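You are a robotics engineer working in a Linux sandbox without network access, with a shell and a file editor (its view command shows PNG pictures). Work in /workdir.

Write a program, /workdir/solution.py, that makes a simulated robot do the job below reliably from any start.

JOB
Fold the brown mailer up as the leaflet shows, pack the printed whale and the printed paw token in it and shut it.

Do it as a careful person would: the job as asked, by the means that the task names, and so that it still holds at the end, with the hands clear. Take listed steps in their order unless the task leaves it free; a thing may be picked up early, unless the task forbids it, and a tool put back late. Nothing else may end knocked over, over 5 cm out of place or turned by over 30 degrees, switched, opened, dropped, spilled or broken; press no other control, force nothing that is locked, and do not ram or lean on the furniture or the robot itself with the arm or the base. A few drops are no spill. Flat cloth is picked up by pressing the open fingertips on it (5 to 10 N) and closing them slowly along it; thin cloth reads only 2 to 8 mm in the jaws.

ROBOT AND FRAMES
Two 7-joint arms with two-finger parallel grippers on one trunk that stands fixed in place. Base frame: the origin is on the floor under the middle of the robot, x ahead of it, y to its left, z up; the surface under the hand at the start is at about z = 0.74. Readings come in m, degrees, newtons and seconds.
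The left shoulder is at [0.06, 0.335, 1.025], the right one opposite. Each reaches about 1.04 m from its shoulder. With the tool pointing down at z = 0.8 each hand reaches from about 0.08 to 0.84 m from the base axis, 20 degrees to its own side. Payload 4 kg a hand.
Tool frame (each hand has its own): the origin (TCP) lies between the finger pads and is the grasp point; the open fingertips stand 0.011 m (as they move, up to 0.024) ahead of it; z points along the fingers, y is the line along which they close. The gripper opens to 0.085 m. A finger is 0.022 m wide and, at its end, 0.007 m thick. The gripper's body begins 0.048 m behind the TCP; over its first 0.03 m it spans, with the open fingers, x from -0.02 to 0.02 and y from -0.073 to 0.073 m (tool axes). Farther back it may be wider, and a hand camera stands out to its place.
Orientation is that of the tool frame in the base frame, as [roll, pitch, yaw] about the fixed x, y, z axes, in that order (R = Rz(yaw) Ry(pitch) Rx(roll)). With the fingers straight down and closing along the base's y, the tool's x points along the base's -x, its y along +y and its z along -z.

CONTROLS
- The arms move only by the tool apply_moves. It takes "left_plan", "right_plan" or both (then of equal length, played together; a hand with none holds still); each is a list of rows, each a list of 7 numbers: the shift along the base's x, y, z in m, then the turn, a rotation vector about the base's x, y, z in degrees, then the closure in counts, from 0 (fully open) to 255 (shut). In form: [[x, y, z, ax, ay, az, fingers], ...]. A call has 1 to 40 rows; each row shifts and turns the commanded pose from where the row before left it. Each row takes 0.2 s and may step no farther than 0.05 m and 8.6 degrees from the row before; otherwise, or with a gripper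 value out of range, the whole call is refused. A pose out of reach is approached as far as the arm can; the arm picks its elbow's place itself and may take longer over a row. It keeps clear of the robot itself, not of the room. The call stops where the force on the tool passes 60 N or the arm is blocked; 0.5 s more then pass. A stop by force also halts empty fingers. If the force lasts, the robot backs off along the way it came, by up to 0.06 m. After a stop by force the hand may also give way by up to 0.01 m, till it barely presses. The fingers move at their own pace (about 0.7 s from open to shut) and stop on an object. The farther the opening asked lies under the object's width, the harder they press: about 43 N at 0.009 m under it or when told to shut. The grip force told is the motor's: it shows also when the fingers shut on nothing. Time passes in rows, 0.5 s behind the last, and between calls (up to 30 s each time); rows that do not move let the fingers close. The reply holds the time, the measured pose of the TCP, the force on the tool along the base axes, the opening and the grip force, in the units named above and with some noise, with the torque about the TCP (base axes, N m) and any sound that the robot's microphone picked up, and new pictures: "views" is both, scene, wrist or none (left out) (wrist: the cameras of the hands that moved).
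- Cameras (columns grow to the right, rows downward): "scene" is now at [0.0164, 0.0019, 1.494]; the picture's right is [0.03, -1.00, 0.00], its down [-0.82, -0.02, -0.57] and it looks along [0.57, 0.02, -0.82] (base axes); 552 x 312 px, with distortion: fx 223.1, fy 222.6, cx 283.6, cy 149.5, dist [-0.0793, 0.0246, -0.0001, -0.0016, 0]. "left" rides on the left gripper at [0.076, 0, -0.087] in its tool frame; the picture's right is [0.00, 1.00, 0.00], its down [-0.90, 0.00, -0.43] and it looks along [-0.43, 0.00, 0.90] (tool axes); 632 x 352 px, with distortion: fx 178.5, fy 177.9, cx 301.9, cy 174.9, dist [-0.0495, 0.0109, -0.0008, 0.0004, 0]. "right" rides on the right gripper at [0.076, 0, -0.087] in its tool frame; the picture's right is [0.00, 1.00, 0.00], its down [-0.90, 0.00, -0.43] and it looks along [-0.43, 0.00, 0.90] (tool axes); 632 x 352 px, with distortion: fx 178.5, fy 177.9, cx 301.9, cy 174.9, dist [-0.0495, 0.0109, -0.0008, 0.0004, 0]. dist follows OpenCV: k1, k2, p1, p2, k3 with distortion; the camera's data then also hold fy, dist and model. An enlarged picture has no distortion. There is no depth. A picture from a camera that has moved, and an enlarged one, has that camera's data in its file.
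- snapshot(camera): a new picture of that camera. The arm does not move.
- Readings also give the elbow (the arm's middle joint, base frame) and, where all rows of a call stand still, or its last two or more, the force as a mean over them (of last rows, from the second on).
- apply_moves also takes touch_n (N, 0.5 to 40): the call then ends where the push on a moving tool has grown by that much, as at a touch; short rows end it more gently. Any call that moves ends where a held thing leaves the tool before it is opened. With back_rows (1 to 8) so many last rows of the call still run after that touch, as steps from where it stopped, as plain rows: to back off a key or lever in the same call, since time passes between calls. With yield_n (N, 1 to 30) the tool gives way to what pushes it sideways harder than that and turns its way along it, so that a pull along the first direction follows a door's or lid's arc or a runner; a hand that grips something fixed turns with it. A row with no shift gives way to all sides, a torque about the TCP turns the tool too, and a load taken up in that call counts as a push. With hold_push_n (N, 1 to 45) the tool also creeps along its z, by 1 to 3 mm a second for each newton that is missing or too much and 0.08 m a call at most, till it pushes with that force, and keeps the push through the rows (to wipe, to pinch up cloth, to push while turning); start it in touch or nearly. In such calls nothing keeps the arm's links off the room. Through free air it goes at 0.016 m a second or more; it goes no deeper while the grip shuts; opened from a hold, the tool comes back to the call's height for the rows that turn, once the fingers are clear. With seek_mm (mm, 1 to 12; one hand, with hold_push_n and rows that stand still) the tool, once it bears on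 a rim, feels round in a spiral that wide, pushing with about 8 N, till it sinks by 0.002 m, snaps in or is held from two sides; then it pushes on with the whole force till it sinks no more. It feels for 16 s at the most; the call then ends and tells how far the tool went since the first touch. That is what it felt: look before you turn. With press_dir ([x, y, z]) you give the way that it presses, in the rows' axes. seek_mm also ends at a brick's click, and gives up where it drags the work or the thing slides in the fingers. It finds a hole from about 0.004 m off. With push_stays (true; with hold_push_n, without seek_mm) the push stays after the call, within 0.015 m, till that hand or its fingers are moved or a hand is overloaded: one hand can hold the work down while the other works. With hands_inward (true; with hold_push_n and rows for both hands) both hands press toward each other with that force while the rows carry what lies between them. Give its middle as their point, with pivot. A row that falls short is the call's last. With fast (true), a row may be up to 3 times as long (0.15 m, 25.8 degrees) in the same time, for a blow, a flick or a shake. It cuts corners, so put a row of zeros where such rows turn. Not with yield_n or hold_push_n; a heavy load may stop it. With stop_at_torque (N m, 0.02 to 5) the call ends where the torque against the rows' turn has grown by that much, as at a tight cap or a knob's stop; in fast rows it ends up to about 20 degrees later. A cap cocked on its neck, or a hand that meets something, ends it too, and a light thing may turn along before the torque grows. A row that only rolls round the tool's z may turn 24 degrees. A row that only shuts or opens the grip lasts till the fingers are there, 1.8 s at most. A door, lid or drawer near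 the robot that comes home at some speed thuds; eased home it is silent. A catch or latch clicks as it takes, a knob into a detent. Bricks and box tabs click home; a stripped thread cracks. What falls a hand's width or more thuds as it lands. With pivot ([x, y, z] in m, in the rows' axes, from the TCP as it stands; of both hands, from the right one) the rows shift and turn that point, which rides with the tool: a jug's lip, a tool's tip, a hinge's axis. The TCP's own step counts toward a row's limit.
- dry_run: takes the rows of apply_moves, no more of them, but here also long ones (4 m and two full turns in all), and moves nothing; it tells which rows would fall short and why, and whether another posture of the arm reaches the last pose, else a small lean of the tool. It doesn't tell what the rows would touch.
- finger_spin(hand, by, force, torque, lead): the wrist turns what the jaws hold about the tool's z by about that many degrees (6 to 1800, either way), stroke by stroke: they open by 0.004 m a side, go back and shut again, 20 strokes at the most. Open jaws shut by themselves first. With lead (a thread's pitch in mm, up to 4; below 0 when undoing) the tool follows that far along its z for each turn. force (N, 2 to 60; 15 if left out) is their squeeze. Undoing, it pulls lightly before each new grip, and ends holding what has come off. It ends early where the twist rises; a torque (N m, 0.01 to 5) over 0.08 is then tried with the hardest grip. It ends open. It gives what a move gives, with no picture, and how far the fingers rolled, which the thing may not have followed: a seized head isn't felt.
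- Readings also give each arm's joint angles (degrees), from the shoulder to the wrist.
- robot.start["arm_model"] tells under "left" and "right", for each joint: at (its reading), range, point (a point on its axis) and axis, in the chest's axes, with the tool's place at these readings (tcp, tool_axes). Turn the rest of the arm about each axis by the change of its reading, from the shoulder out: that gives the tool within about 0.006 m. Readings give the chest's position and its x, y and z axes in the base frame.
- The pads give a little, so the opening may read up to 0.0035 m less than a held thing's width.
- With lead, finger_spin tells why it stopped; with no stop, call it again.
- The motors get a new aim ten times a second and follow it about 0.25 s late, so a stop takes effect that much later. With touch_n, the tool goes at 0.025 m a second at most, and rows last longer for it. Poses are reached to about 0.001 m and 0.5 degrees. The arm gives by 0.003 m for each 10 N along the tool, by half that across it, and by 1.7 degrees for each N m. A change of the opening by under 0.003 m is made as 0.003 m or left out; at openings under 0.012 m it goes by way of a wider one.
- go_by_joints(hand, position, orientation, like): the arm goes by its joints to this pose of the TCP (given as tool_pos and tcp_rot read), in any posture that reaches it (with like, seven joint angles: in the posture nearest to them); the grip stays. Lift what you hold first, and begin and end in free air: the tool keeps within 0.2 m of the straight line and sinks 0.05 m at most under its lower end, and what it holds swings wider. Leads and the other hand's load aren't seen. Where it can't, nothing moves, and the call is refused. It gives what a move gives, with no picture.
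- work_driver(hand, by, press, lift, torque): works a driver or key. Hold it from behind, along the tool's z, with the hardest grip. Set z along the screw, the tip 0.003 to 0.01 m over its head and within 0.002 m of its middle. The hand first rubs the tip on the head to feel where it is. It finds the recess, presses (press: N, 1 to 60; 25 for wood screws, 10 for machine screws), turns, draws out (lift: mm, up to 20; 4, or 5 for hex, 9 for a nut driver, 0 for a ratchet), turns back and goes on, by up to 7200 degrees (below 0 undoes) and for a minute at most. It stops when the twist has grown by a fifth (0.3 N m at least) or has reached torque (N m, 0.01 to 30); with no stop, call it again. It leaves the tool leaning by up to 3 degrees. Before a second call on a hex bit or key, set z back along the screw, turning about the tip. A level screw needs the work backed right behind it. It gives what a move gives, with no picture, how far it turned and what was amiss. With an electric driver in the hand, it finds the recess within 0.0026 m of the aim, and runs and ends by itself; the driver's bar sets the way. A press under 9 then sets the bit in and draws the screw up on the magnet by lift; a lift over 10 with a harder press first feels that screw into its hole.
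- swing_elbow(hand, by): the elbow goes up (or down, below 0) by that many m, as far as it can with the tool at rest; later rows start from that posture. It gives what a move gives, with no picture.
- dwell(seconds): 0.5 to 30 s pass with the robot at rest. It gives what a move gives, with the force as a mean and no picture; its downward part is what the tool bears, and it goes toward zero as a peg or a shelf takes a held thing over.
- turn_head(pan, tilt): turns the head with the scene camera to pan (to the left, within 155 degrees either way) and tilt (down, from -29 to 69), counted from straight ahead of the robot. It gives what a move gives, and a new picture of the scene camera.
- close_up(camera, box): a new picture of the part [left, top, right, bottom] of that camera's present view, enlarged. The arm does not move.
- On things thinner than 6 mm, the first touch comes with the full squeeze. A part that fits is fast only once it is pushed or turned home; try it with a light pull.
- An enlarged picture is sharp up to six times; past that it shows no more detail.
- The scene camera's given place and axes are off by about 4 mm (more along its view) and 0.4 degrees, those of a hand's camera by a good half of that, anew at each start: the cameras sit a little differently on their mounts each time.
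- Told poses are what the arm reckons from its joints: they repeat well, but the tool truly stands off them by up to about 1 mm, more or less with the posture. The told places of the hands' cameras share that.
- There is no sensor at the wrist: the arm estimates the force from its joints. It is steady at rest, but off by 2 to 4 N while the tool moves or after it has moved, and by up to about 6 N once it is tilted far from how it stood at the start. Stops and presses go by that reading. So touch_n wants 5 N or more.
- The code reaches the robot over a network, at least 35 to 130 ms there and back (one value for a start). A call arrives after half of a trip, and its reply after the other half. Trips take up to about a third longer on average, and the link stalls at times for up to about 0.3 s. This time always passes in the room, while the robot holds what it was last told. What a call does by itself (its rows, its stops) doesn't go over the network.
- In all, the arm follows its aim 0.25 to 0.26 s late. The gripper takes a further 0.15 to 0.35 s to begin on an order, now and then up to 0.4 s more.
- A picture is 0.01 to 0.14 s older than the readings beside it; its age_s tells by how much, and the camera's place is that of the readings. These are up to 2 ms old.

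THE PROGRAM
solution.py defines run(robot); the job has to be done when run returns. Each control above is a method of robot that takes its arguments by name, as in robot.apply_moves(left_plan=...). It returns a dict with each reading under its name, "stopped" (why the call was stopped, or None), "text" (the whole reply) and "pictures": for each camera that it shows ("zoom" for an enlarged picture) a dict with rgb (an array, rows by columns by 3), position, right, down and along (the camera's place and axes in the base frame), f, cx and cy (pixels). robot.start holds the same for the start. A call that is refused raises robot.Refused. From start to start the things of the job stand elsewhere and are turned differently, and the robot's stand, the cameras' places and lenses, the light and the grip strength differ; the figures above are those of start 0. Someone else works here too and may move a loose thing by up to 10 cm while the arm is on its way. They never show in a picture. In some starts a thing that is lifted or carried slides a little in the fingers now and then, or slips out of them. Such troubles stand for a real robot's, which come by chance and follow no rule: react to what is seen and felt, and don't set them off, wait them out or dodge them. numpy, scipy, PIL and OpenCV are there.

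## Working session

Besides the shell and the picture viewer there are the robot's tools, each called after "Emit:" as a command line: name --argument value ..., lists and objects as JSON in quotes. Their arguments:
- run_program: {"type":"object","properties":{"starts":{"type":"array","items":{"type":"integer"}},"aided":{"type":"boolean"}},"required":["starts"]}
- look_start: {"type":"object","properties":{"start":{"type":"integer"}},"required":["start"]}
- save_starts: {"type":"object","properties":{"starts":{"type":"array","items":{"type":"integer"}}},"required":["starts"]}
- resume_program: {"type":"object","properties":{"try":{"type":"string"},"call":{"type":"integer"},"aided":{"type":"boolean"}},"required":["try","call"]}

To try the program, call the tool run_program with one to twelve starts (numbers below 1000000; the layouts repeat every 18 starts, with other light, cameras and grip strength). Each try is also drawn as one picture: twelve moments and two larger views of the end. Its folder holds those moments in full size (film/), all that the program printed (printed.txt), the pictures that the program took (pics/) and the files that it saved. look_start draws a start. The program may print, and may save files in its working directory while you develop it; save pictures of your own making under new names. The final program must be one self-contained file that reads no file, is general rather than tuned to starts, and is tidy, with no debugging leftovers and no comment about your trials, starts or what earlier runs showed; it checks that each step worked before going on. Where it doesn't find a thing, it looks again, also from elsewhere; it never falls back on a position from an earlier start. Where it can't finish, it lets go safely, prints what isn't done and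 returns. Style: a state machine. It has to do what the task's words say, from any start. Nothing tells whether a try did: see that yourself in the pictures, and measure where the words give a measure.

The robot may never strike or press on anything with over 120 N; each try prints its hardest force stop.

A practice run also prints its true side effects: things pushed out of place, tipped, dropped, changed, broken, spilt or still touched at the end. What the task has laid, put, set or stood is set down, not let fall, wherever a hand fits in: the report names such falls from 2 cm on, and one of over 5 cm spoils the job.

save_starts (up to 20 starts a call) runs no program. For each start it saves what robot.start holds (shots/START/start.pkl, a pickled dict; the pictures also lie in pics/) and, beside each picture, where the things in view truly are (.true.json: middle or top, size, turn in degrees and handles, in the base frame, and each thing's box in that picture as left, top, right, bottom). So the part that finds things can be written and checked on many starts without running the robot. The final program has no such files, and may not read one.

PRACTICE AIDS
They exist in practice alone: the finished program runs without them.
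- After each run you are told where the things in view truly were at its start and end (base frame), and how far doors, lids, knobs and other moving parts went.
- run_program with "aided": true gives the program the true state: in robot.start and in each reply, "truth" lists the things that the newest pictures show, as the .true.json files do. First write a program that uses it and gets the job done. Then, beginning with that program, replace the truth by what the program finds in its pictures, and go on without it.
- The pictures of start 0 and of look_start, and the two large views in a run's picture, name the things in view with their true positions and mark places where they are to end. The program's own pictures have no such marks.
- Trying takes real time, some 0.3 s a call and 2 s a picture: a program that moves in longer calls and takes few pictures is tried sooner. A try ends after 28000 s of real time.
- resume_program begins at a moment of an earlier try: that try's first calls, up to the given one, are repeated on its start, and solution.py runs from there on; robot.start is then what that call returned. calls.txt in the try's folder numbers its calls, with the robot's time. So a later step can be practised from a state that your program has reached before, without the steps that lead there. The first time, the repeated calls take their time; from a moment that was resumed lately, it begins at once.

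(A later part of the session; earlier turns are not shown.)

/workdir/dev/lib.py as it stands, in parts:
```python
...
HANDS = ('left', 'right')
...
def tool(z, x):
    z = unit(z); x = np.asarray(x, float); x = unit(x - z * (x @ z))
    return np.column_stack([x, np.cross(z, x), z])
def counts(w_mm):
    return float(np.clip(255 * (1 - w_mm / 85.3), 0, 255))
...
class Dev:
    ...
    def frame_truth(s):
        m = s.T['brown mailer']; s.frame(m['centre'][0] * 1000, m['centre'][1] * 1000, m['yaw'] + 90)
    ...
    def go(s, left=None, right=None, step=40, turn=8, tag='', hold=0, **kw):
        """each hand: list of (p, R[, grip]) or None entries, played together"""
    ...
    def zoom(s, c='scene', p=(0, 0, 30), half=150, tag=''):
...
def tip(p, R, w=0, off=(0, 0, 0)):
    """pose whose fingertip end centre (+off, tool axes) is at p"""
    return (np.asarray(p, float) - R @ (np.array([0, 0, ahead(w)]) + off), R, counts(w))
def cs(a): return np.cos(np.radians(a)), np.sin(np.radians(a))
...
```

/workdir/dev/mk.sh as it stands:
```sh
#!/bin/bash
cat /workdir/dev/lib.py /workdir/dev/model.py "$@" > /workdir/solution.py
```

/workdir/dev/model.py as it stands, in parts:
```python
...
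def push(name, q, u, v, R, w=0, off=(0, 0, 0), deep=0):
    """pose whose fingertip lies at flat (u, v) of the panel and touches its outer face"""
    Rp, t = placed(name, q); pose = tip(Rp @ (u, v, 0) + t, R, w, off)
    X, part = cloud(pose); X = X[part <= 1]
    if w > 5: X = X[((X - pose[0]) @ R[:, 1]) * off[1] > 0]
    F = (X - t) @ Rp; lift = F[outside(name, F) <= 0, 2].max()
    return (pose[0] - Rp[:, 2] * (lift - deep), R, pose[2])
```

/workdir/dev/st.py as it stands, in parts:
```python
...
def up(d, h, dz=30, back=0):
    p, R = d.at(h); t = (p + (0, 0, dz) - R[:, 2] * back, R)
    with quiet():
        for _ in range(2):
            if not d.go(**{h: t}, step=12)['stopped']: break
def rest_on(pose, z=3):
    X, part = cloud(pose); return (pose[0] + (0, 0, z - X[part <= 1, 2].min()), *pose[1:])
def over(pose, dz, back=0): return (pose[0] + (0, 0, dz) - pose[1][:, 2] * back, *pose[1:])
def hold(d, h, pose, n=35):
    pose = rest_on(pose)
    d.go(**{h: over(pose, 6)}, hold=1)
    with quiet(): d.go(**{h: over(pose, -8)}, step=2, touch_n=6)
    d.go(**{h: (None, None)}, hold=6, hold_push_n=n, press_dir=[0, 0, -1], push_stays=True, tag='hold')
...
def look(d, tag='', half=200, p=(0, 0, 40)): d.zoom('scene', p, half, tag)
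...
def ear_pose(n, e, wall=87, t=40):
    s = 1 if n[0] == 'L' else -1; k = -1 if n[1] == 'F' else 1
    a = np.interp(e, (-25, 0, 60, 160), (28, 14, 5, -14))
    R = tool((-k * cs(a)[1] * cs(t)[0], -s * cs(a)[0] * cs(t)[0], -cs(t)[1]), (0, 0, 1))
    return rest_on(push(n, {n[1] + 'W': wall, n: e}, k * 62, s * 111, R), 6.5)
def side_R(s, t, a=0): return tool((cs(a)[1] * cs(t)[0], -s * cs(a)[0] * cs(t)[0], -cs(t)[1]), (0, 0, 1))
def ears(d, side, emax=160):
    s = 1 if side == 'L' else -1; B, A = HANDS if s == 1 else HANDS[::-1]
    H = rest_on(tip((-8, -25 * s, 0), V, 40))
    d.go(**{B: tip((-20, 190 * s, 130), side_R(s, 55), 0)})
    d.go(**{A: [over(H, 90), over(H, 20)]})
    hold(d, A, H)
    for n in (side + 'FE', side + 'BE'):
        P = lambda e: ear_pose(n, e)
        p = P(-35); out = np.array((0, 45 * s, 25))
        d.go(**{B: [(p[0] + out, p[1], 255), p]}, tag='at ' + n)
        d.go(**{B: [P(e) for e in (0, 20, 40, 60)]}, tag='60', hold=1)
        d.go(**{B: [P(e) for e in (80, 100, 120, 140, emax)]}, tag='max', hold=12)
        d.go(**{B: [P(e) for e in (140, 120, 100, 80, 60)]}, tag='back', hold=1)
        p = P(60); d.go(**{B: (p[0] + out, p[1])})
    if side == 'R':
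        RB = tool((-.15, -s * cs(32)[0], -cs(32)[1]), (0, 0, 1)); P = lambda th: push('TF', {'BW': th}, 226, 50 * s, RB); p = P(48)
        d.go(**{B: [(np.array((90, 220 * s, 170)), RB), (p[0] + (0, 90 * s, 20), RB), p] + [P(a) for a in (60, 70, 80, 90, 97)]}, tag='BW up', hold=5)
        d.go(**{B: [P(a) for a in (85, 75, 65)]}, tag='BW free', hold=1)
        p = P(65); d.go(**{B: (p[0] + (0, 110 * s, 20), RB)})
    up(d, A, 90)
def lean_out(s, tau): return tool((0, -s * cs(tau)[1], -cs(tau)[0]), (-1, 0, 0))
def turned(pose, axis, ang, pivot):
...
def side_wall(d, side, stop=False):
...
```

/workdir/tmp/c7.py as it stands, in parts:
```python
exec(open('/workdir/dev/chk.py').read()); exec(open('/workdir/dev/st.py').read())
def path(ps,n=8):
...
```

Emit:
resume_program --try "016_start0" --call 16 --aided true

```text
start 0: the program ran to its end; ended at 192 s after 71 calls; force stops 1, the hardest at 64 N; side effects: order box is still touched; picture: runs/026_start0/film.png
truly, at the start (base frame, m): brown mailer middle [0.54, -0.032, 0.741], turned -79.0 degrees; printed whale middle [0.546, 0.302, 0.748], turned 154.0 degrees; brown mailer inside top [0.544, -0.031, 0.743], turned -79.0 degrees; printed paw token middle [0.565, -0.351, 0.748], turned -108.0 degrees; brown mailer left inner wall middle [0.506, 0.142, 0.741], turned to -0.0 degrees (shut 90.0, open 0.0); brown mailer right front ear middle [0.484, -0.146, 0.741], turned to -0.0 degrees (shut 90.0, open 0.0); brown mailer right inner wall middle [0.575, -0.206, 0.741], turned to -0.0 degrees (shut 90.0, open 0.0); brown mailer right wall top middle [0.569, -0.175, 0.741], turned to -0.0 degrees (shut 90.0, open 0.0); brown mailer left wall top middle [0.512, 0.111, 0.741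], turned to -0.0 degrees (shut 90.0, open 0.0); brown mailer left front ear middle [0.445, 0.052, 0.741], turned to -0.0 degrees (shut 90.0, open 0.0); brown mailer right outer wall middle [0.562, -0.143, 0.741], turned to -0.0 degrees (shut 90.0, open 0.0); brown mailer left outer wall middle [0.518, 0.079, 0.741], turned to -0.0 degrees (shut 90.0, open 0.0); brown mailer left back ear middle [0.596, 0.082, 0.741], turned to 0.0 degrees (shut 90.0, open 0.0); brown mailer right back ear middle [0.635, -0.116, 0.741], turned to 0.0 degrees (shut 90.0, open 0.0); brown mailer front wall middle [0.464, -0.047, 0.741], turned to 0.0 degrees (shut 90.0, open 0.0); shipping box middle [0.688, -0.338, 0.77], turned 87.0 degrees
truly, at the end (base frame, m): brown mailer middle [0.477, 0.001, 0.741], turned -91.0 degrees; printed whale middle [0.546, 0.302, 0.748], turned 154.0 degrees; brown mailer inside top [0.481, 0.001, 0.743], turned -91.0 degrees; printed paw token middle [0.565, -0.351, 0.748], turned -108.0 degrees; brown mailer front wall middle [0.426, 0.002, 0.771], turned to 85.8 degrees (shut 90.0, open 0.0); brown mailer right front ear middle [0.426, -0.099, 0.769], turned to 1.4 degrees (shut 90.0, open 0.0); brown mailer left front ear middle [0.447, 0.088, 0.771], turned to 71.7 degrees (shut 90.0, open 0.0); brown mailer back wall middle [0.534, 0.001, 0.77], turned to 74.0 degrees (shut 90.0, open 0.0); brown mailer left back ear middle [0.514, 0.084, 0.774], turned to 82.2 degrees (shut 90.0, open 0.0); brown mailer right wall top middle [0.476, -0.145, 0.742], turned to -0.4 degrees (shut 90.0, open 0.0); brown mailer right outer wall middle [0.476, -0.112, 0.742], turned to 0.1 degrees (shut 90.0, open 0.0); brown mailer right inner wall middle [0.475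, -0.176, 0.742], turned to 0.3 degrees (shut 90.0, open 0.0); brown mailer left outer wall middle [0.478, 0.114, 0.742], turned to 0.0 degrees (shut 90.0, open 0.0); brown mailer lid middle [0.555, 0.001, 0.844], turned to 0.2 degrees (shut 90.0, open 0.0); brown mailer left wall top middle [0.479, 0.147, 0.742], turned to 0.3 degrees (shut 90.0, open 0.0); brown mailer right back ear middle [0.533, -0.1, 0.768], turned to -0.7 degrees (shut 90.0, open 0.0)
truly, parts that move: brown mailer left inner wall turns from 90 (shut) to 0 (open) degrees: -0 at the start, -0 to -0 on the way, -0 at the end; brown mailer right front ear turns from 90 (shut) to 0 (open) degrees: -0 at the start, -17.4 to 1.4 on the way, 1.4 at the end; brown mailer right inner wall turns from 90 (shut) to 0 (open) degrees: -0 at the start, -0 to 0.9 on the way, 0.3 at the end; brown mailer right wall top turns from 90 (shut) to 0 (open) degrees: -0 at the start, -0.4 to 0.6 on the way, -0.4 at the end; brown mailer left wall top turns from 90 (shut) to 0 (open) degrees: -0 at the start, -0 to 0.3 on the way, 0.3 at the end; brown mailer left front ear turns from 90 (shut) to 0 (open) degrees: -0 at the start, -17.4 to 153 on the way, 71.7 at the end; brown mailer right outer wall turns from 90 (shut) to 0 (open) degrees: -0 at the start, -0 to 1.1 on the way, 0.1 at the end; brown mailer left outer wall turns from 90 (shut) to 0 (open) degrees: -0 at the start, -0 to 0.1 on the way, 0 at the end
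0.0 tilt 0
#54 t157 60 | L [-30.2 123.6  30.7] e[-0.2  0.   0.2] 0.3d F[-0.2  5.2  1.8] w0.0  > BW=79.3 FW=91.7 LBE=-0.7 LFE=52.4 LWT=0.3 LID=0.3 RBE=-0.7 RFE=-5.8 RWT=-0.4 | M [ 1. -1.  1.] yaw 0.0 tilt 0
#55 t161 max | L [-24.1  72.3  30.7] e[ 0.3 -0.3  0.2] 0.2d F[2.3 4.  2. ] w0.0  > BW=79.3 FW=78.4 LBE=-0.7 LFE=153.0 LWT=0.3 LID=0.3 RBE=-0.7 RFE=-5.8 | M [ 1. -1.  1.] yaw 0.0 tilt 0
#56 t163 back | L [-29.9 123.2  31. ] e[ 0.1 -0.4  0.5] 0.2d F[-1.1  1.8  1.7] w0.0  > BW=79.3 FW=77.5 LBE=-0.7 LFE=85.1 LWT=0.3 LID=0.3 RBE=-0.7 RFE=-5.8 RWT=-0.4 | M [1. 0. 1.] yaw 0.0 tilt 0
#58 t166 at LBE | L [ 89.3 113.2  30.7] e[0.8 0.  0.2] 0.1d F[0.6 2.4 3.5] w0.0  > BW=79.3 FW=77.5 LBE=-0.7 LFE=85.1 LWT=0.3 LID=0.3 RBE=-0.7 RFE=-5.8 | M [1. 0. 1.] yaw 0.0 tilt 0
#59 t168 60 | L [ 30.3 124.   31. ] e[0.3 0.4 0.5] 0.4d F[1.8 1.8 1. ] w0.0  > BW=90.3 FW=77.5 LBE=55.6 LFE=85.1 LWT=0.3 RBE=-0.7 RFE=-5.8 | M [1. 0. 1.] yaw 0.0 tilt 0
#60 t172 max | L [25.  72.6 30.7] e[0.6 0.  0.2] 0.2d F[-1.7  3.5  1.3] w0.0  > BW=74.1 FW=77.5 LBE=147.8 LFE=85.1 LWT=0.3 RBE=-0.7 RFE=-5.8 | M [1. 0. 1.] yaw 0.0 tilt 0
#61 t174 back | L [ 30.2 123.2  30.5] e[ 0.2 -0.4 -0. ] 0.3d F[-0.3  3.4  2.5] w0.0  > BW=74.0 FW=74.8 LBE=82.3 LFE=71.7 LWT=0.3 RBE=-0.7 RFE=-5.8 | M [1. 0. 1.] yaw 0.0 tilt 0
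#69 t189 hold | L [-6.9 23.4 25.1] e[0. 0. 0.] 0.0d F[-8.3  7.1 35.1] w42.5  > BW=74.0 FW=74.8 LBE=82.2 LFE=71.7 LWT=0.3 RBE=-0.7 RFE=-5.8 RIW=0.3 | M [ 2. -1.  1.] yaw 0.0 tilt 0
#70 t191 at RFE | R [ -78.3 -166.    71.4] e[0. 0. 0.] 0.0d F[1.5 0.  0.2] w0.0 || right hand out of reach, approached as far as the arm can: row 4 (row 4: joint 4 at its end (1 is at the shoulder); short by 0.02 m and 5.0 degrees)  > BW=74.0 FW=74.8 LBE=82.2 LFE=71.7 LWT=0.3 RFE=-5.8 RIW=0.3 RWT=-0.4 | M [ 2. -1.  1.] yaw 0.0 tilt 0
#71 t192 60 | R [ -59.1 -140.5   47.9] e[0. 0. 0.] 0.0d F[ 0.5 -0.3 -0.3] w0.0 STOP stopped in row 4 (right hand): the force on the tool passed its limit at 64 N (the readings are from after the stop); the commanded pose is now the me  > BW=74.0 FW=86.2 LBE=82.2 LFE=71.7 LWT=0.3 RBE=-0.7 RFE=1.4 RIW=0.3 RWT=-0.4 | M [6. 3. 1.] yaw -1.0 tilt 0
#71 t192 ABORT | R [ -59.1 -140.5   47.9] e[0. 0. 0.] 0.0d F[ 0.5 -0.3 -0.3] w0.0 STOP stopped in row 4 (right hand): the force on the tool passed its limit at 64 N (the readings are from after the stop); the commanded pose is now the me  > BW=74.0 FW=86.2 LBE=82.2 LFE=71.7 LWT=0.3 RBE=-0.7 RFE=1.4 RIW=0.3 RWT=-0.4 | M [6. 3. 1.] yaw -1.0 tilt 0
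aborted
```

```bash
cd /workdir; cut -c1-230 runs/026_start0/printed.txt | sed -n 4,26p; grep -n "" runs/026_start0/calls.txt | sed -n '78,90p' | cut -c1-60
```

```text
#7 t35 let down | R [-101.   -21.1   40. ] e[ 0.3 -1.1  0.9] 0.1d F[0.1 0.3 1.1] w59.8  > FW=-1.5 | M [-1. -1.  8.] yaw -1.0 tilt 7
#11 t43 hold | R [ 22.2 -12.3  24.1] e[0. 0. 0.] 0.0d F[-6.8 -6.8 35.5] w0.0  > BW=6.9 FW=-1.5 LID=5.1 | M [-2. -2.  1.] yaw -2.0 tilt 0
#12 t46 74 | L [115.   69.4 180. ] e[ 0.3 -0.9 -0.5] 0.2d F[3.  3.4 1.8] w0.0  > BW=66.9 FW=-1.5 LID=10.2 TF=1.9 | M [-2. -2.  1.] yaw -2.0 tilt 0
#13 t48 back | L [225.7  69.3  57.4] e[ 0.  -1.  -0.8] 0.2d F[1.1 3.8 2.7] w0.0  > BW=29.0 FW=-1.5 LID=0.8 TF=1.4 | M [-1. -2.  1.] yaw -2.0 tilt 0
#16 t57 under | L [-119.7   24.1   -3.8] e[ 1.4 -0.9 -1.2] 0.3d F[-0.1  1.2  1.2] w0.0  > BW=29.0 FW=-1.5 LID=0.8 | M [0. 0. 1.] yaw -2.0 tilt 0
#17 t59 55 | L [-97.5  24.6  48.6] e[-0.  -0.4 -0.4] 0.2d F[-4.5  1.2 -1.4] w0.0  > BW=29.0 FW=54.3 LID=0.8 | M [0. 0. 1.] yaw -2.0 tilt 0
#18 t61 145 | L [-31.4  24.1  48.9] e[-2.  -0.9  2.2] 0.4d F[-7.5  3.6  7.8] w0.0  > BW=29.0 FW=141.4 LFE=-12.7 LID=0.8 RFE=-12.7 | M [-0.  1.  1.] yaw -2.0 tilt 0
#19 t76 dwelt | L [-30.2  24.3  48.1] e[-0.8 -0.7  1.4] 0.4d F[-6.2  3.5  6.6] w0.0  > BW=29.0 FW=142.5 LFE=-17.4 LID=0.8 RFE=-17.4 | M [-0.  1.  1.] yaw -2.0 tilt 0
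#20 zoom scene   > BW=29.0 FW=142.5 LFE=-17.4 LID=0.8 RFE=-17.4 | M [-0.  1.  1.] yaw -2.0 tilt 0
#21 t79 back | L [-91.3  23.2  52.9] e[ 0.6 -1.8 -1.3] 0.3d F[0.2 2.9 0.9] w0.0  > BW=29.0 FW=84.9 LFE=-5.8 LID=0.8 RFE=-5.8 | M [-0.  1.  1.] yaw -2.0 tilt 0
#27 t94 hold | R [   1.3 -171.4   19.9] e[0. 0. 0.] 0.0d F[ 0.1 -1.9 34.7] w74.2  > BW=28.9 FW=84.9 LID=0.8 RFE=-5.8 RIW=0.3 TF=1.4 | M [0. 0. 2.] yaw -2.0 tilt 0
#28 t96 100 | L [ 31.1  68.5 188.3] e[-0.2 -1.8 -1.9] 0.3d F[0.6 3.4 1.3] w0.0  > BW=95.8 LFE=-5.8 LID=8.1 RFE=-5.8 RIW=0.9 ROW=1.1 RWT=0.6 TF=1.4 | M [0. 0. 7.] yaw -2.0 tilt 3
#29 t98 130 | L [35.7 31.4 58.5] e[ 0.1 -1.9 -1.8] 0.5d F[0.5 3.4 5.3] w0.0  > BW=129.0 FW=84.9 LID=0.7 RFE=-5.8 RIW=0.5 RWT=-0.4 | M [0. 0. 2.] yaw -2.0 tilt 0
#30 t99 max | L [29.7 31.4 53. ] e[ 5.8 -2.   1.8] 1.2d F[ 7.1  5.  10.3] w0.0  > BW=138.7 FW=84.9 LBE=-3.7 LID=0.7 RBE=-3.7 RFE=-5.8 RIW=0.4 RWT=-0.4 | M [0. 0. 1.] yaw -2.0 tilt 0
#31 t115 dwelt | L [28.1 31.4 51.4] e[ 4.2 -1.9  0.2] 1.0d F[5.9 5.  8.8] w0.0  > BW=141.7 FW=84.9 LBE=-11.5 LID=0.7 RBE=-11.5 RFE=-5.8 RIW=0.4 RWT=-0.4 | M [-1. -0.  1.] yaw -2.0 tilt 0
#32 zoom scene   > BW=141.7 FW=84.9 LBE=-11.5 LID=0.7 RBE=-11.5 RFE=-5.8 RIW=0.4 RWT=-0.4 | M [-1. -0.  1.] yaw -2.0 tilt 0
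#33 t118 back | L [141.7  67.9 166.3] e[ 0.  -2.4 -1.7] 0.2d F[-0.3  2.7  2.1] w0.0  > BW=83.3 FW=84.9 LBE=-0.7 LID=0.6 RBE=-0.7 RFE=-5.8 RIW=0.4 RWT=-0.4 TF=1.0 | M [-1. -0.  2.] yaw -2.0 tilt 0
#34 t119 off | L [141.  198.5 166.4] e[-0.7 -1.8 -1.6] 0.2d F[1.8 3.3 2.3] w0.0  > BW=83.3 FW=84.9 LBE=-0.7 LID=0.6 RBE=-0.7 RFE=-5.8 RIW=0.4 RWT=-0.4 TF=1.0 | M [-1. -0.  2.] yaw -2.0 tilt 0
#37 t127 above | L [ -5.1  -2.2 128.9] e[-0.1 -2.2 -1.8] 0.4d F[0.3 2.4 2.7] w85.0 | R [ -39.4 -225.3  154.4] e[ 0.6 -0.3  0.2] 0.3d F[-0.9 -0.   1.8] w0.0  > BW=83.2 FW=84.9 LBE=-0.7 LFE=-5.8 LID=0.6 RBE=-0.7 RFE=-5.8 RIW=0.4 TF=
slid [0.474, -0.004, 0.741] 0.0
slid [0.471, -0.002, 0.741] 0.0
#52 t152 hold | R [ -7.2 -24.3  24.4] e[0. 0. 0.] 0.0d F[-9.7 -5.9 35.4] w42.5  > BW=79.4 FW=84.6 LBE=-0.7 LFE=-5.8 LID=0.3 RBE=-0.7 RFE=-5.8 RWT=-0.4 | M [0. 0. 1.] yaw 0.0 tilt 0
#53 t155 at LFE | L [-80.7 162.4  62.1] e[0. 0. 0.] 0.0d F[0.4 2.4 3.2] w0.0 || left hand out of reach, approached as far as the arm can: row 4 (row 4: joint 4 at its end (1 is at the shoulder); short by 0.012 m and 3.0 degrees)  
78:78 174.6 s apply_moves
79:79 175.5 s apply_moves
80:80 177.7 s apply_moves
81:81 180.7 s apply_moves
82:82 184.4 s apply_moves
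83:83 185.4 s apply_moves
84:84 187.1 s apply_moves
85:85 189.1 s apply_moves
86:86 190.8 s apply_moves
87:87 192.2 s apply_moves
```

```bash
cd /workdir; python3 - <<'E'
s=open('dev/st.py').read()
s=s.replace("a = np.interp(e, (-25, 0, 60, 160), (28, 14, 5, -14))","a = np.interp(e, (0, 60, 160), (8, 5, -14))")
a=s.index("def ears("); b=s.index("def lean_out")
s=s[:a]+'''def ears(d, side, emax=168, held=False):
    s = 1 if side == 'L' else -1; B, A = HANDS if s == 1 else HANDS[::-1]
    H = rest_on(tip((-8, -25 * s, 0), V, 40))
    if not held:
        d.go(**{B: tip((-20, 190 * s, 130), side_R(s, 55), 0)})
        d.go(**{A: [over(H, 90), over(H, 20)]})
        hold(d, A, H)
    for n in (side + 'BE', side + 'FE'):
        P = lambda e: ear_pose(n, e)
        p = P(-25); out = np.array((0, 35 * s, 15))
        d.go(**{B: [(p[0] + out + (0, 0, 30), p[1], 255), (p[0] + out, p[1], 255), p] + [P(e) for e in (0, 20, 40, 60, 80, 100, 120, 140, emax)]}, tag=n, hold=30)
        p = P(60); d.go(**{B: [P(e) for e in (140, 120, 100, 80, 60)] + [(p[0] + out, p[1])]}, tag='back', hold=1)
    T = tip((0, 70 * s, 14), side_R(s, 40), 36)
    d.go(**{B: [(T[0] + (0, 50 * s, 5), *T[1:]), T, (T[0] + (0, 50 * s, 5), *T[1:])]}, step=15, tag='tidy', hold=1)
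    if side == 'R':
        RB = tool((-.15, -s * cs(32)[0], -cs(32)[1]), (0, 0, 1)); P = lambda th: push('TF', {'BW': th}, 226, 50 * s, RB); p = P(55)
        d.go(**{B: [(np.array((30, 200 * s, 120)), RB, 255), (np.array((130, 220 * s, 170)), RB), (p[0] + (0, 90 * s, 20), RB), p] + [P(a) for a in (60, 70, 80, 90, 94)]}, tag='BW up', hold=5)
        d.go(**{B: [P(a) for a in (85, 75, 65)]}, step=4, tag='BW free', hold=1)
        p = P(65); d.go(**{B: (p[0] + (0, 130 * s, 0), RB)})
        d.go(**{B: tip((-30, 200 * s, 150), side_R(s, 70), 0)})
    up(d, A, 90)
'''+s[b:]
open('dev/st.py','w').write(s)
E
cat > dev/e20.py <<'E'
def main(d):
    d.frame_truth(); d.guard = 10
    d.grip['left'] = counts(40)
    d.go(left=(None, None), hold=3, hold_push_n=35, press_dir=[0, 0, -1], push_stays=True)
    ears(d,'R',held=True)
    d.frame_truth()
    # tidy the left ears
    T = tip((0, 70, 14), side_R(1, 40), 36)
    d.go(left=[tip((-20, 190, 130), side_R(1, 55), 36),(T[0] + (0, 50, 5), *T[1:]), T, (T[0] + (0, 50, 5), *T[1:]), tip((-20, 190, 130), side_R(1, 55), 0)], step=20, tag='tidy', hold=1)
    d.frame_truth()
    side_wall(d,'L',True)
E
dev/mk.sh dev/st.py dev/e20.py
```

```text
(no output)
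```

Emit:
resume_program --try "026_start0" --call 85 --aided true

```text
start 0: the program ran to its end; ended at 243 s after 15 calls; force stops 0; side effects: none; picture: runs/027_start0/film.png
truly, at the start (base frame, m): brown mailer middle [0.54, -0.032, 0.741], turned -79.0 degrees; printed whale middle [0.546, 0.302, 0.748], turned 154.0 degrees; brown mailer inside top [0.544, -0.031, 0.743], turned -79.0 degrees; printed paw token middle [0.565, -0.351, 0.748], turned -108.0 degrees; brown mailer left inner wall middle [0.506, 0.142, 0.741], turned to -0.0 degrees (shut 90.0, open 0.0); brown mailer right front ear middle [0.484, -0.146, 0.741], turned to -0.0 degrees (shut 90.0, open 0.0); brown mailer right inner wall middle [0.575, -0.206, 0.741], turned to -0.0 degrees (shut 90.0, open 0.0); brown mailer right wall top middle [0.569, -0.175, 0.741], turned to -0.0 degrees (shut 90.0, open 0.0); brown mailer left wall top middle [0.512, 0.111, 0.741], turned to -0.0 degrees (shut 90.0, open 0.0); brown mailer left front ear middle [0.445, 0.052, 0.741], turned to -0.0 degrees (shut 90.0, open 0.0); brown mailer right outer wall middle [0.562, -0.143, 0.741], turned to -0.0 degrees (shut 90.0, open 0.0); brown mailer left outer wall middle [0.518, 0.079, 0.741], turned to -0.0 degrees (shut 90.0, open 0.0); brown mailer left back ear middle [0.596, 0.082, 0.741], turned to 0.0 degrees (shut 90.0, open 0.0); brown mailer right back ear middle [0.635, -0.116, 0.741], turned to 0.0 degrees (shut 90.0, open 0.0); brown mailer front wall middle [0.464, -0.047, 0.741], turned to 0.0 degrees (shut 90.0, open 0.0); shipping box middle [0.688, -0.338, 0.77], turned 87.0 degrees
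truly, at the end (base frame, m): brown mailer middle [0.474, -0.02, 0.742], turned -89.0 degrees; printed whale middle [0.546, 0.302, 0.748], turned 154.0 degrees; brown mailer inside top [0.478, -0.02, 0.743], turned -89.0 degrees; printed paw token middle [0.565, -0.351, 0.748], turned -108.0 degrees; brown mailer right lid wing middle [0.536, -0.113, 0.847], turned to 0.0 degrees (shut 90.0, open 0.0); brown mailer left lid wing middle [0.534, 0.074, 0.847], turned to 0.1 degrees (shut 90.0, open 0.0); brown mailer left inner wall middle [0.472, 0.158, 0.742], turned to -0.0 degrees (shut 90.0, open 0.0); brown mailer left wall top middle [0.472, 0.126, 0.742], turned to 0.3 degrees (shut 90.0, open 0.0); brown mailer right inner wall middle [0.476, -0.198, 0.742], turned to 0.3 degrees (shut 90.0, open 0.0); brown mailer right front ear middle [0.44, -0.1, 0.774], turned to 91.8 degrees (shut 90.0, open 0.0); brown mailer right wall top middle [0.475, -0.166, 0.742], turned to -0.4 degrees (shut 90.0, open 0.0); brown mailer left front ear middle [0.438, 0.061, 0.774], turned to 85.1 degrees (shut 90.0, open 0.0); brown mailer left outer wall middle [0.472, 0.093, 0.742], turned to 0.0 degrees (shut 90.0, open 0.0); brown mailer left back ear middle [0.504, 0.063, 0.772], turned to 82.4 degrees (shut 90.0, open 0.0); brown mailer right outer wall middle [0.475, -0.133, 0.742], turned to 0.0 degrees (shut 90.0, open 0.0); brown mailer right back ear middle [0.506, -0.098, 0.772], turned to 92.9 degrees (shut 90.0, open 0.0)
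truly, parts that move: brown mailer left inner wall turns from 90 (shut) to 0 (open) degrees: -0 at the start, -0 to -0 on the way, -0 at the end; brown mailer right front ear turns from 90 (shut) to 0 (open) degrees: -0 at the start, -17.4 to 156.9 on the way, 91.8 at the end; brown mailer right inner wall turns from 90 (shut) to 0 (open) degrees: -0 at the start, -0 to 0.9 on the way, 0.3 at the end; brown mailer right wall top turns from 90 (shut) to 0 (open) degrees: -0 at the start, -0.4 to 0.6 on the way, -0.4 at the end; brown mailer left wall top turns from 90 (shut) to 0 (open) degrees: -0 at the start, -0 to 0.3 on the way, 0.3 at the end; brown mailer left front ear turns from 90 (shut) to 0 (open) degrees: -0 at the start, -17.4 to 153 on the way, 85.1 at the end; brown mailer right outer wall turns from 90 (shut) to 0 (open) degrees: -0 at the start, -0 to 1.1 on the way, 0 at the end; brown mailer left outer wall turns from 90 (shut) to 0 (open) degrees: -0 at the start, -0 to 0.1 on the way, 0 at the end
#3 t201 RBE | R [ 29.3 -69.7  30.5] e[ 0.8  0.2 -0. ] 0.1d F[-0.1 -0.6  1.3] w0.0  > BW=71.4 FW=74.8 LBE=82.2 LFE=71.7 RBE=157.6 RFE=-5.8 RIW=0.3 RWT=-0.4 | M [0. 0. 1.] yaw 0.0 tilt 0
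#4 t203 back | R [  30.4 -158.5   45.2] e[ 0.4  0.1 -0.3] 0.1d F[ 0.5 -1.8 -0.2] w0.0  > BW=71.4 FW=74.8 LBE=82.2 LFE=71.7 RBE=93.0 RFE=-5.8 RIW=0.3 RWT=-0.4 | M [0. 0. 1.] yaw 0.0 tilt 0
#6 t213 RFE | R [-27.6 -70.2  30.1] e[ 0.9 -0.3 -0.4] 0.3d F[ 1.3 -2.   0.7] w0.0  > BW=71.4 FW=76.3 LBE=82.2 LFE=71.7 LWT=0.3 RBE=93.0 RFE=156.9 RIW=0.3 RWT=-0.4 | M [0. 0. 1.] yaw 0.0 tilt 0
#7 t215 back | R [ -28.5 -158.7   45.4] e[ 1.5 -0.1 -0.1] 0.2d F[ 0.4  0.4 -0.6] w0.0  > BW=71.4 FW=76.3 LBE=82.2 LFE=71.7 LWT=0.3 RBE=93.0 RFE=91.9 RIW=0.3 RWT=-0.4 | M [1. 0. 1.] yaw 0.0 tilt 0
#8 t218 tidy | R [   0.4 -137.6   33.6] e[ 0.4  0.1 -0.2] 0.1d F[ 0.6 -0.8 -0.8] w36.0  > BW=71.5 FW=76.3 LBE=82.2 LFE=71.7 RBE=93.0 RFE=91.9 RIW=0.3 RWT=-0.4 | M [1. 0. 1.] yaw 0.0 tilt 0
#9 t223 BW up | R [ 51.3 -71.2 191.9] e[ 1.2 -0.9  0.4] 0.3d F[ 4.5  0.6 -1.8] w0.0  > BW=90.0 FW=76.3 LBE=82.2 LFE=71.7 LWT=0.3 LID=4.2 RBE=92.9 RFE=91.9 TF=9.8 | M [1. 0. 1.] yaw -1.0 tilt 0
#10 t229 BW free | R [141.4 -70.8 168. ] e[-0.3 -0.5  0. ] 0.2d F[ 0.9 -0.2  1. ] w0.0  > BW=83.8 FW=76.3 LBE=82.2 LFE=71.7 LWT=0.3 LID=1.4 RBE=92.9 RFE=91.9 TF=1.5 | M [1. 0. 1.] yaw -1.0 tilt 0
#15 t243 tidy | L [-20.6 203.1 150.5] e[-0.6 -0.8  0.7] 0.3d F[0.1 1.8 2. ] w0.0  > LBE=82.4 LFE=85.1 LWT=0.3 RBE=92.9 RFE=91.8 RIW=0.3 RWT=-0.4 | M [  0.3 -17.    2. ] yaw 1.0 tilt 0
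#15 t243 ABORT | L [-20.6 203.1 150.5] e[-0.6 -0.8  0.7] 0.3d F[0.1 1.8 2. ] w0.0  > LBE=82.4 LFE=85.1 LWT=0.3 RBE=92.9 RFE=91.8 RIW=0.3 RWT=-0.4 | M [  0.3 -17.    2. ] yaw 1.0 tilt 0
aborted
```

```bash
cd /workdir; cat > dev/e21.py <<'E'
def main(d):
    look(d); d.frame_truth(); d.guard = 15
    side_wall(d,'L',True)
    look(d, half=130)
E
dev/mk.sh dev/st.py dev/e21.py; tail -2 runs/027_start0/calls.txt
```

```text
99 235.4 s apply_moves
100 242.6 s apply_moves
```

Emit:
resume_program --try "027_start0" --call 100 --aided true

```text
start 0: the program ran to its end; ended at 272 s after 21 calls; force stops 0; side effects: order box front is still touched; picture: runs/028_start0/film.png
truly, at the start (base frame, m): brown mailer middle [0.54, -0.032, 0.741], turned -79.0 degrees; printed whale middle [0.546, 0.302, 0.748], turned 154.0 degrees; brown mailer inside top [0.544, -0.031, 0.743], turned -79.0 degrees; printed paw token middle [0.565, -0.351, 0.748], turned -108.0 degrees; brown mailer left inner wall middle [0.506, 0.142, 0.741], turned to -0.0 degrees (shut 90.0, open 0.0); brown mailer right front ear middle [0.484, -0.146, 0.741], turned to -0.0 degrees (shut 90.0, open 0.0); brown mailer right inner wall middle [0.575, -0.206, 0.741], turned to -0.0 degrees (shut 90.0, open 0.0); brown mailer right wall top middle [0.569, -0.175, 0.741], turned to -0.0 degrees (shut 90.0, open 0.0); brown mailer left wall top middle [0.512, 0.111, 0.741], turned to -0.0 degrees (shut 90.0, open 0.0); brown mailer left front ear middle [0.445, 0.052, 0.741], turned to -0.0 degrees (shut 90.0, open 0.0); brown mailer right outer wall middle [0.562, -0.143, 0.741], turned to -0.0 degrees (shut 90.0, open 0.0); brown mailer left outer wall middle [0.518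, 0.079, 0.741], turned to -0.0 degrees (shut 90.0, open 0.0); brown mailer left back ear middle [0.596, 0.082, 0.741], turned to 0.0 degrees (shut 90.0, open 0.0); brown mailer right back ear middle [0.635, -0.116, 0.741], turned to 0.0 degrees (shut 90.0, open 0.0); brown mailer front wall middle [0.464, -0.047, 0.741], turned to 0.0 degrees (shut 90.0, open 0.0); shipping box middle [0.688, -0.338, 0.77], turned 87.0 degrees
truly, at the end (base frame, m): brown mailer middle [0.474, -0.021, 0.742], turned -89.0 degrees; printed whale middle [0.546, 0.302, 0.748], turned 154.0 degrees; brown mailer inside top [0.478, -0.021, 0.743], turned -89.0 degrees; printed paw token middle [0.565, -0.351, 0.748], turned -108.0 degrees; brown mailer left wall top middle [0.473, 0.059, 0.802], turned to 70.8 degrees (shut 90.0, open 0.0); brown mailer left inner wall middle [0.473, 0.056, 0.774], turned to 108.1 degrees (shut 90.0, open 0.0); brown mailer left outer wall middle [0.473, 0.062, 0.771], turned to 89.8 degrees (shut 90.0, open 0.0); brown mailer left front ear middle [0.445, 0.059, 0.77], turned to 89.5 degrees (shut 90.0, open 0.0); brown mailer left back ear middle [0.505, 0.06, 0.772], turned to 89.4 degrees (shut 90.0, open 0.0); brown mailer front wall middle [0.425, -0.022, 0.771], turned to 89.8 degrees (shut 90.0, open 0.0); brown mailer right front ear middle [0.448, -0.101, 0.77], turned to 91.7 degrees (shut 90.0, open 0.0); brown mailer left lid wing middle [0.537, 0.073, 0.847], turned to 0.1 degrees (shut 90.0, open 0.0); brown mailer right back ear middle [0.508, -0.099, 0.772], turned to 92.8 degrees (shut 90.0, open 0.0); brown mailer back wall middle [0.528, -0.02, 0.771], turned to 81.2 degrees (shut 90.0, open 0.0); brown mailer right outer wall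 middle [0.476, -0.134, 0.742], turned to 0.7 degrees (shut 90.0, open 0.0); brown mailer lid middle [0.539, -0.02, 0.847], turned to 0.7 degrees (shut 90.0, open 0.0)
truly, parts that move: brown mailer left inner wall turns from 90 (shut) to 0 (open) degrees: -0 at the start, -0 to 109.5 on the way, 108.1 at the end; brown mailer right front ear turns from 90 (shut) to 0 (open) degrees: -0 at the start, -5.8 to 156.9 on the way, 91.7 at the end; brown mailer right inner wall turns from 90 (shut) to 0 (open) degrees: -0 at the start, -0 to 0.3 on the way, 0.3 at the end; brown mailer right wall top turns from 90 (shut) to 0 (open) degrees: -0 at the start, -0.4 to 0.6 on the way, 0.6 at the end; brown mailer left wall top turns from 90 (shut) to 0 (open) degrees: -0 at the start, -0 to 80.8 on the way, 70.8 at the end; brown mailer left front ear turns from 90 (shut) to 0 (open) degrees: -0 at the start, -0 to 90 on the way, 89.5 at the end; brown mailer right outer wall turns from 90 (shut) to 0 (open) degrees: -0 at the start, -0 to 9.2 on the way, 0.7 at the end; brown mailer left outer wall turns from 90 (shut) to 0 (open) degrees: -0 at the start, -0 to 90.4 on the way, 89.8 at the end
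57 up | L [-14.4  98.1 121.5] e[ 0.6 -0.8 -0.8] 0.1d F[0.8 4.8 3.7] w0.0  > BW=80.0 FW=89.8 LBE=89.0 LFE=89.3 LIW=6.2 LOW=88.4 LWT=6.9 LID=0.9 RBE=92.8 RFE=91.7 ROW=0.9 | M [-0. -1.  2.] yaw 1.0 tilt 0
#10 zoom scene   > BW=80.0 FW=89.8 LBE=89.0 LFE=89.3 LIW=6.2 LOW=88.5 LWT=6.9 LID=0.9 RBE=92.8 RFE=91.7 ROW=0.9 | M [-0. -1.  2.] yaw 1.0 tilt 0
#11 t259 50 | L [-14.3  86.6  77.8] e[ 0.7  0.2 -0.7] 0.6d F[0.7 2.1 5. ] w70.9  > BW=80.0 FW=89.7 LBE=90.1 LFE=90.0 LIW=13.3 LOW=90.4 LWT=35.5 LID=0.9 RBE=92.8 RFE=91.7 ROW=0.8 | M [ 1. -1.  2.] yaw 1.0 tilt 0
#12 t261 90 | L [-14.   73.5  65.9] e[ 1.  -0.1  0. ] 0.6d F[1.3 3.8 3.9] w61.6  > BW=80.1 FW=89.8 LBE=90.0 LFE=90.0 LIW=15.7 LOW=90.4 LWT=73.5 LID=0.9 RBE=92.8 RFE=91.7 ROW=0.8 | M [-0. -2.  2.] yaw 1.0 tilt 0
#13 zoom scene   > BW=80.1 FW=89.8 LBE=90.0 LFE=90.0 LIW=15.6 LOW=90.4 LWT=73.5 LID=0.9 RBE=92.8 RFE=91.7 ROW=0.8 | M [-0. -1.  2.] yaw 1.0 tilt 0
#14 t263 pinch 30 | L [-4.2 71.  55.7] e[ 0.8 -0.1 -0.5] 0.5d F[-0.7  0.8  4.3] w43.9  > BW=80.7 FW=89.7 LBE=89.7 LFE=89.7 LIW=43.5 LOW=90.2 LWT=77.6 LID=0.8 RBE=92.8 RFE=91.7 ROW=0.7 | M [-0. -1.  2.] yaw 1.0 tilt 0
#15 t265 pinch 60 | L [-4.4 76.1 51.5] e[ 0.6 -0.4  0.1] 0.7d F[-1.3  2.1  3.8] w26.6  > BW=81.2 FW=89.8 LBE=89.4 LFE=89.5 LIW=71.7 LOW=89.9 LWT=79.3 LID=0.8 RBE=92.8 RFE=91.7 ROW=0.7 | M [-0. -1.  2.] yaw 1.0 tilt 0
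#16 t266 pinch 75 | L [-4.3 78.3 50.7] e[ 0.7 -0.3 -0.7] 0.5d F[-0.7  1.   2.2] w19.1  > BW=81.3 FW=89.8 LBE=89.2 LFE=89.3 LIW=83.5 LOW=88.8 LWT=80.7 LID=0.7 RBE=92.8 RFE=91.7 ROW=0.7 | M [-0. -1.  2.] yaw 1.0 tilt 0
#17 zoom scene   > BW=81.3 FW=89.8 LBE=89.2 LFE=89.3 LIW=83.5 LOW=88.8 LWT=80.8 LID=0.7 RBE=92.8 RFE=91.7 ROW=0.7 | M [-0. -1.  2.] yaw 1.0 tilt 0
#18 t268 90 | L [-4.3 78.9 51.5] e[ 0.7 -0.6 -0.9] 0.3d F[-1.7  1.5  1.8] w9.4  > BW=81.3 FW=89.9 LBE=89.5 LFE=89.5 LIW=109.1 LOW=89.9 LWT=71.0 LID=0.7 RBE=92.8 RFE=91.7 ROW=0.7 | M [-0. -1.  2.] yaw 1.0 tilt 0
#19 t270 shut | L [-4.3 79.  51.5] e[ 0.7 -0.5 -0.9] 0.5d F[-1.8  1.8  1.8] w9.4  > BW=81.3 FW=89.9 LBE=89.5 LFE=89.5 LIW=109.5 LOW=90.0 LWT=70.7 LID=0.7 RBE=92.8 RFE=91.7 ROW=0.7 | M [-0. -1.  2.] yaw 1.0 tilt 0
#20 t272 open | L [-4.4 78.9 51.5] e[ 0.6 -0.6 -0.9] 0.5d F[-1.6  1.7  1.6] w29.9  > BW=81.2 FW=89.8 LBE=89.4 LFE=89.5 LIW=108.1 LOW=89.8 LWT=70.8 LID=0.7 RBE=92.8 RFE=91.7 ROW=0.7 | M [-0. -1.  2.] yaw 1.0 tilt 0
#21 zoom scene   > BW=81.2 FW=89.8 LBE=89.4 LFE=89.5 LIW=108.1 LOW=89.8 LWT=70.8 LID=0.7 RBE=92.8 RFE=91.7 ROW=0.7 | M [-0. -1.  2.] yaw 1.0 tilt 0
```

```bash
cd /workdir; grep -c heard runs/028_start0/printed.txt; python3 dev/sheet.py last 2 1.3 -2; tail -3 runs/028_start0/calls.txt
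```

```text
0
/workdir/runs/028_start0 2
119 269.8 s apply_moves
120 271.6 s apply_moves
121 271.7 s close_up
```

View /workdir/tmp/sheet.png

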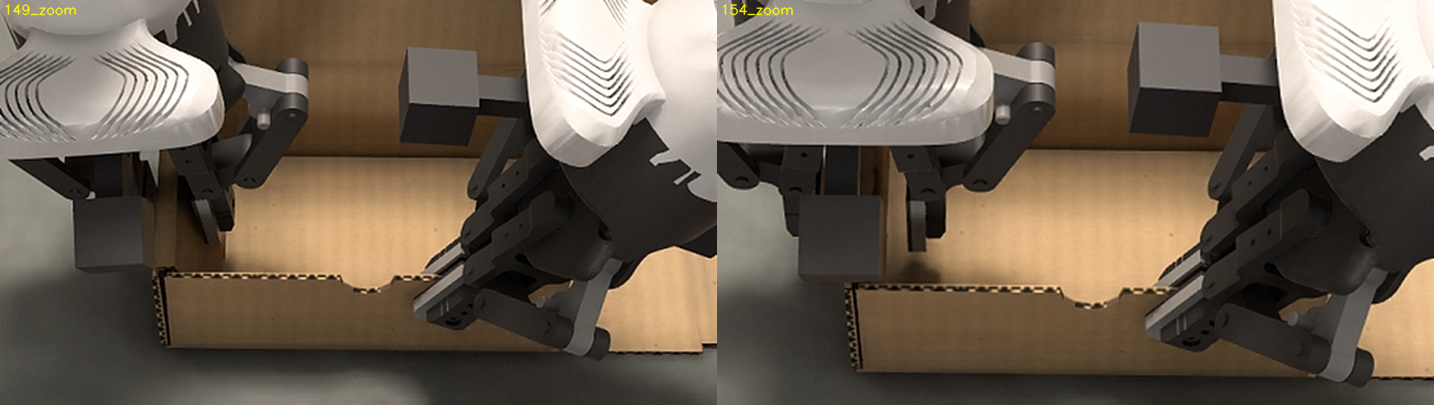

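```bash
cd /workdir; cat > dev/e22.py <<'E'
def main(d):
    d.grip['right'] = 255; d.grip['left'] = counts(30)
    look(d); d.frame_truth(); d.guard = 15
    up(d,'left',70)
    T = tip((-5, 78.5, 70), V, 0)
    d.go(left=T, hold=4, tag='above')
    d.go(left=over(T,-12), step=2, touch_n=5, tag='touch')
    for f in (8,15,25,35,45):
        d.go(left=(None,None), hold=6, hold_push_n=f, press_dir=[0,0,-1], tag=f'press {f}')
    up(d,'left',30); d.go(left=tip((-20,170,120),V), tag='off')
    look(d, half=130)
    d.zoom('right',(0,76,20),70)
E
dev/mk.sh dev/st.py dev/e22.py
```

```text
(no output)
```

Emit:
resume_program --try "028_start0" --call 120 --aided true

```text
start 0: the program ran to its end; ended at 290 s after 14 calls; force stops 0; side effects: order box front is still touched; picture: runs/029_start0/film.png
truly, at the start (base frame, m): brown mailer middle [0.54, -0.032, 0.741], turned -79.0 degrees; printed whale middle [0.546, 0.302, 0.748], turned 154.0 degrees; brown mailer inside top [0.544, -0.031, 0.743], turned -79.0 degrees; printed paw token middle [0.565, -0.351, 0.748], turned -108.0 degrees; brown mailer left inner wall middle [0.506, 0.142, 0.741], turned to -0.0 degrees (shut 90.0, open 0.0); brown mailer right front ear middle [0.484, -0.146, 0.741], turned to -0.0 degrees (shut 90.0, open 0.0); brown mailer right inner wall middle [0.575, -0.206, 0.741], turned to -0.0 degrees (shut 90.0, open 0.0); brown mailer right wall top middle [0.569, -0.175, 0.741], turned to -0.0 degrees (shut 90.0, open 0.0); brown mailer left wall top middle [0.512, 0.111, 0.741], turned to -0.0 degrees (shut 90.0, open 0.0); brown mailer left front ear middle [0.445, 0.052, 0.741], turned to -0.0 degrees (shut 90.0, open 0.0); brown mailer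 right outer wall middle [0.562, -0.143, 0.741], turned to -0.0 degrees (shut 90.0, open 0.0); brown mailer left outer wall middle [0.518, 0.079, 0.741], turned to -0.0 degrees (shut 90.0, open 0.0); brown mailer left back ear middle [0.596, 0.082, 0.741], turned to 0.0 degrees (shut 90.0, open 0.0); brown mailer right back ear middle [0.635, -0.116, 0.741], turned to 0.0 degrees (shut 90.0, open 0.0); brown mailer front wall middle [0.464, -0.047, 0.741], turned to 0.0 degrees (shut 90.0, open 0.0); shipping box middle [0.688, -0.338, 0.77], turned 87.0 degrees
truly, at the end (base frame, m): brown mailer middle [0.474, -0.021, 0.742], turned -89.0 degrees; printed whale middle [0.546, 0.302, 0.748], turned 154.0 degrees; brown mailer inside top [0.478, -0.021, 0.743], turned -89.0 degrees; printed paw token middle [0.565, -0.351, 0.748], turned -108.0 degrees; brown mailer front wall middle [0.425, -0.022, 0.771], turned to 89.9 degrees (shut 90.0, open 0.0); brown mailer right front ear middle [0.448, -0.101, 0.77], turned to 91.7 degrees (shut 90.0, open 0.0); brown mailer right back ear middle [0.504, -0.099, 0.77], turned to 92.8 degrees (shut 90.0, open 0.0); brown mailer right outer wall middle [0.476, -0.134, 0.742], turned to 0.7 degrees (shut 90.0, open 0.0); brown mailer left lid wing middle [0.524, 0.073, 0.848], turned to 0.1 degrees (shut 90.0, open 0.0); brown mailer back wall middle [0.524, -0.02, 0.771], turned to 88.3 degrees (shut 90.0, open 0.0); brown mailer left wall top middle [0.473, 0.059, 0.8], turned to 94.1 degrees (shut 90.0, open 0.0); brown mailer lid middle [0.526, -0.02, 0.848], turned to 0.7 degrees (shut 90.0, open 0.0); brown mailer right lid wing middle [0.527, -0.114, 0.848], turned to 0.0 degrees (shut 90.0, open 0.0); brown mailer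 left front ear middle [0.445, 0.059, 0.77], turned to 89.4 degrees (shut 90.0, open 0.0); brown mailer left outer wall middle [0.473, 0.063, 0.771], turned to 89.5 degrees (shut 90.0, open 0.0); brown mailer left inner wall middle [0.473, 0.055, 0.771], turned to 85.2 degrees (shut 90.0, open 0.0)
truly, parts that move: brown mailer left inner wall turns from 90 (shut) to 0 (open) degrees: -0 at the start, -0 to 109.5 on the way, 85.2 at the end; brown mailer right front ear turns from 90 (shut) to 0 (open) degrees: -0 at the start, -0 to 91.8 on the way, 91.7 at the end; brown mailer right inner wall turns from 90 (shut) to 0 (open) degrees: -0 at the start, -0 to 0.3 on the way, 0.3 at the end; brown mailer right wall top turns from 90 (shut) to 0 (open) degrees: -0 at the start, -0.4 to 0.6 on the way, 0.6 at the end; brown mailer left wall top turns from 90 (shut) to 0 (open) degrees: -0 at the start, -0 to 94.1 on the way, 94.1 at the end; brown mailer left front ear turns from 90 (shut) to 0 (open) degrees: -0 at the start, -0 to 91.3 on the way, 89.4 at the end; brown mailer right outer wall turns from 90 (shut) to 0 (open) degrees: -0 at the start, -0 to 9.2 on the way, 0.7 at the end; brown mailer left outer wall turns from 90 (shut) to 0 (open) degrees: -0 at the start, -0 to 90.6 on the way, 89.5 at the end
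#2 zoom scene   > BW=81.2 FW=89.8 LBE=89.4 LFE=89.5 LIW=108.1 LOW=89.8 LWT=70.8 LID=0.7 RBE=92.8 RFE=91.7 ROW=0.7 | M [-26. -21.   2.] yaw 1.0 tilt 0
#4 t275 above | L [-4.4 78.5 93.7] e[ 0.6 -0.  -0.5] 0.2d F[1.4 3.2 0.4] w0.0  > BW=81.2 FW=89.8 LBE=89.4 LFE=89.5 LIW=108.1 LOW=89.8 LWT=70.8 LID=0.7 RBE=92.8 RFE=91.7 ROW=0.7 | M [0. 0. 2.] yaw 1.0 tilt 0
#5 t277 touch | L [-4.5 78.6 88.1] e[0. 0. 0.] 0.0d F[-0.8  2.4  2.3] w0.0 STOP touch  > BW=81.2 FW=89.8 LBE=89.4 LFE=89.4 LIW=102.5 LOW=89.7 LWT=76.7 LID=0.7 RBE=92.8 RFE=91.7 ROW=0.7 | M [0. 0. 2.] yaw 1.0 tilt 0
#6 t279 press 8 | L [-4.6 78.  87.7] e[0. 0. 0.] 0.0d F[-2.1  3.4  8.9] w0.0  > BW=81.4 FW=89.8 LBE=90.7 LFE=89.5 LIW=99.9 LOW=90.1 LWT=79.3 LID=0.7 RBE=92.8 RFE=91.7 ROW=0.7 | M [0. 0. 2.] yaw 1.0 tilt 0
#7 t281 press 15 | L [-4.5 77.8 87.3] e[0. 0. 0.] 0.0d F[-3.6  3.7 14.6] w0.0 || heard: click  > BW=81.9 FW=89.8 LBE=90.8 LFE=89.6 LIW=97.1 LOW=90.2 LWT=82.1 LID=0.7 RBE=92.8 RFE=91.7 ROW=0.7 | M [0. 0. 2.] yaw 1.0 tilt 0
#8 t283 press 25 | L [-4.4 76.9 86.2] e[0. 0. 0.] 0.0d F[-5.3  5.7 24.4] w0.0  > BW=82.7 FW=89.8 LBE=91.2 LFE=90.2 LIW=91.3 LOW=90.5 LWT=88.0 LID=0.7 RBE=92.8 RFE=91.7 ROW=0.7 | M [0. 0. 2.] yaw 1.0 tilt 0
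#9 t285 press 35 | L [-4.3 76.8 85.9] e[0. 0. 0.] 0.0d F[-7.2  6.8 33.6] w0.0  > BW=83.3 FW=89.8 LBE=91.2 LFE=91.3 LIW=89.0 LOW=90.5 LWT=90.3 LID=0.7 RBE=92.8 RFE=91.7 ROW=0.7 | M [0. 0. 2.] yaw 1.0 tilt 0
#10 t287 press 45 | L [-4.5 76.8 85.7] e[0. 0. 0.] 0.0d F[-9.1  9.  44.9] w0.0  > BW=83.9 FW=89.7 LBE=91.1 LFE=91.3 LIW=86.6 LOW=90.6 LWT=92.7 LID=0.7 RBE=92.8 RFE=91.7 ROW=0.7 | M [0. 0. 2.] yaw 1.0 tilt 0
#12 t289 off | L [-19.7 172.1 122.1] e[  0.3   2.1 -22.1] 0.2d F[0.3 0.7 0.2] w0.0  > BW=88.3 FW=89.9 LFE=89.4 LIW=85.2 LOW=89.5 LWT=94.1 LID=0.7 RBE=92.8 RFE=91.7 ROW=0.7 | M [0. 0. 2.] yaw 1.0 tilt 0
#13 zoom scene   > BW=88.3 FW=89.9 LFE=89.4 LIW=85.2 LOW=89.5 LWT=94.1 LID=0.7 RBE=92.8 RFE=91.7 ROW=0.7 | M [0. 0. 2.] yaw 1.0 tilt 0
#14 zoom right   > BW=88.3 FW=89.9 LFE=89.4 LIW=85.2 LOW=89.5 LWT=94.1 LID=0.7 RBE=92.8 RFE=91.7 ROW=0.7 | M [0. 0. 2.] yaw 1.0 tilt 0
```

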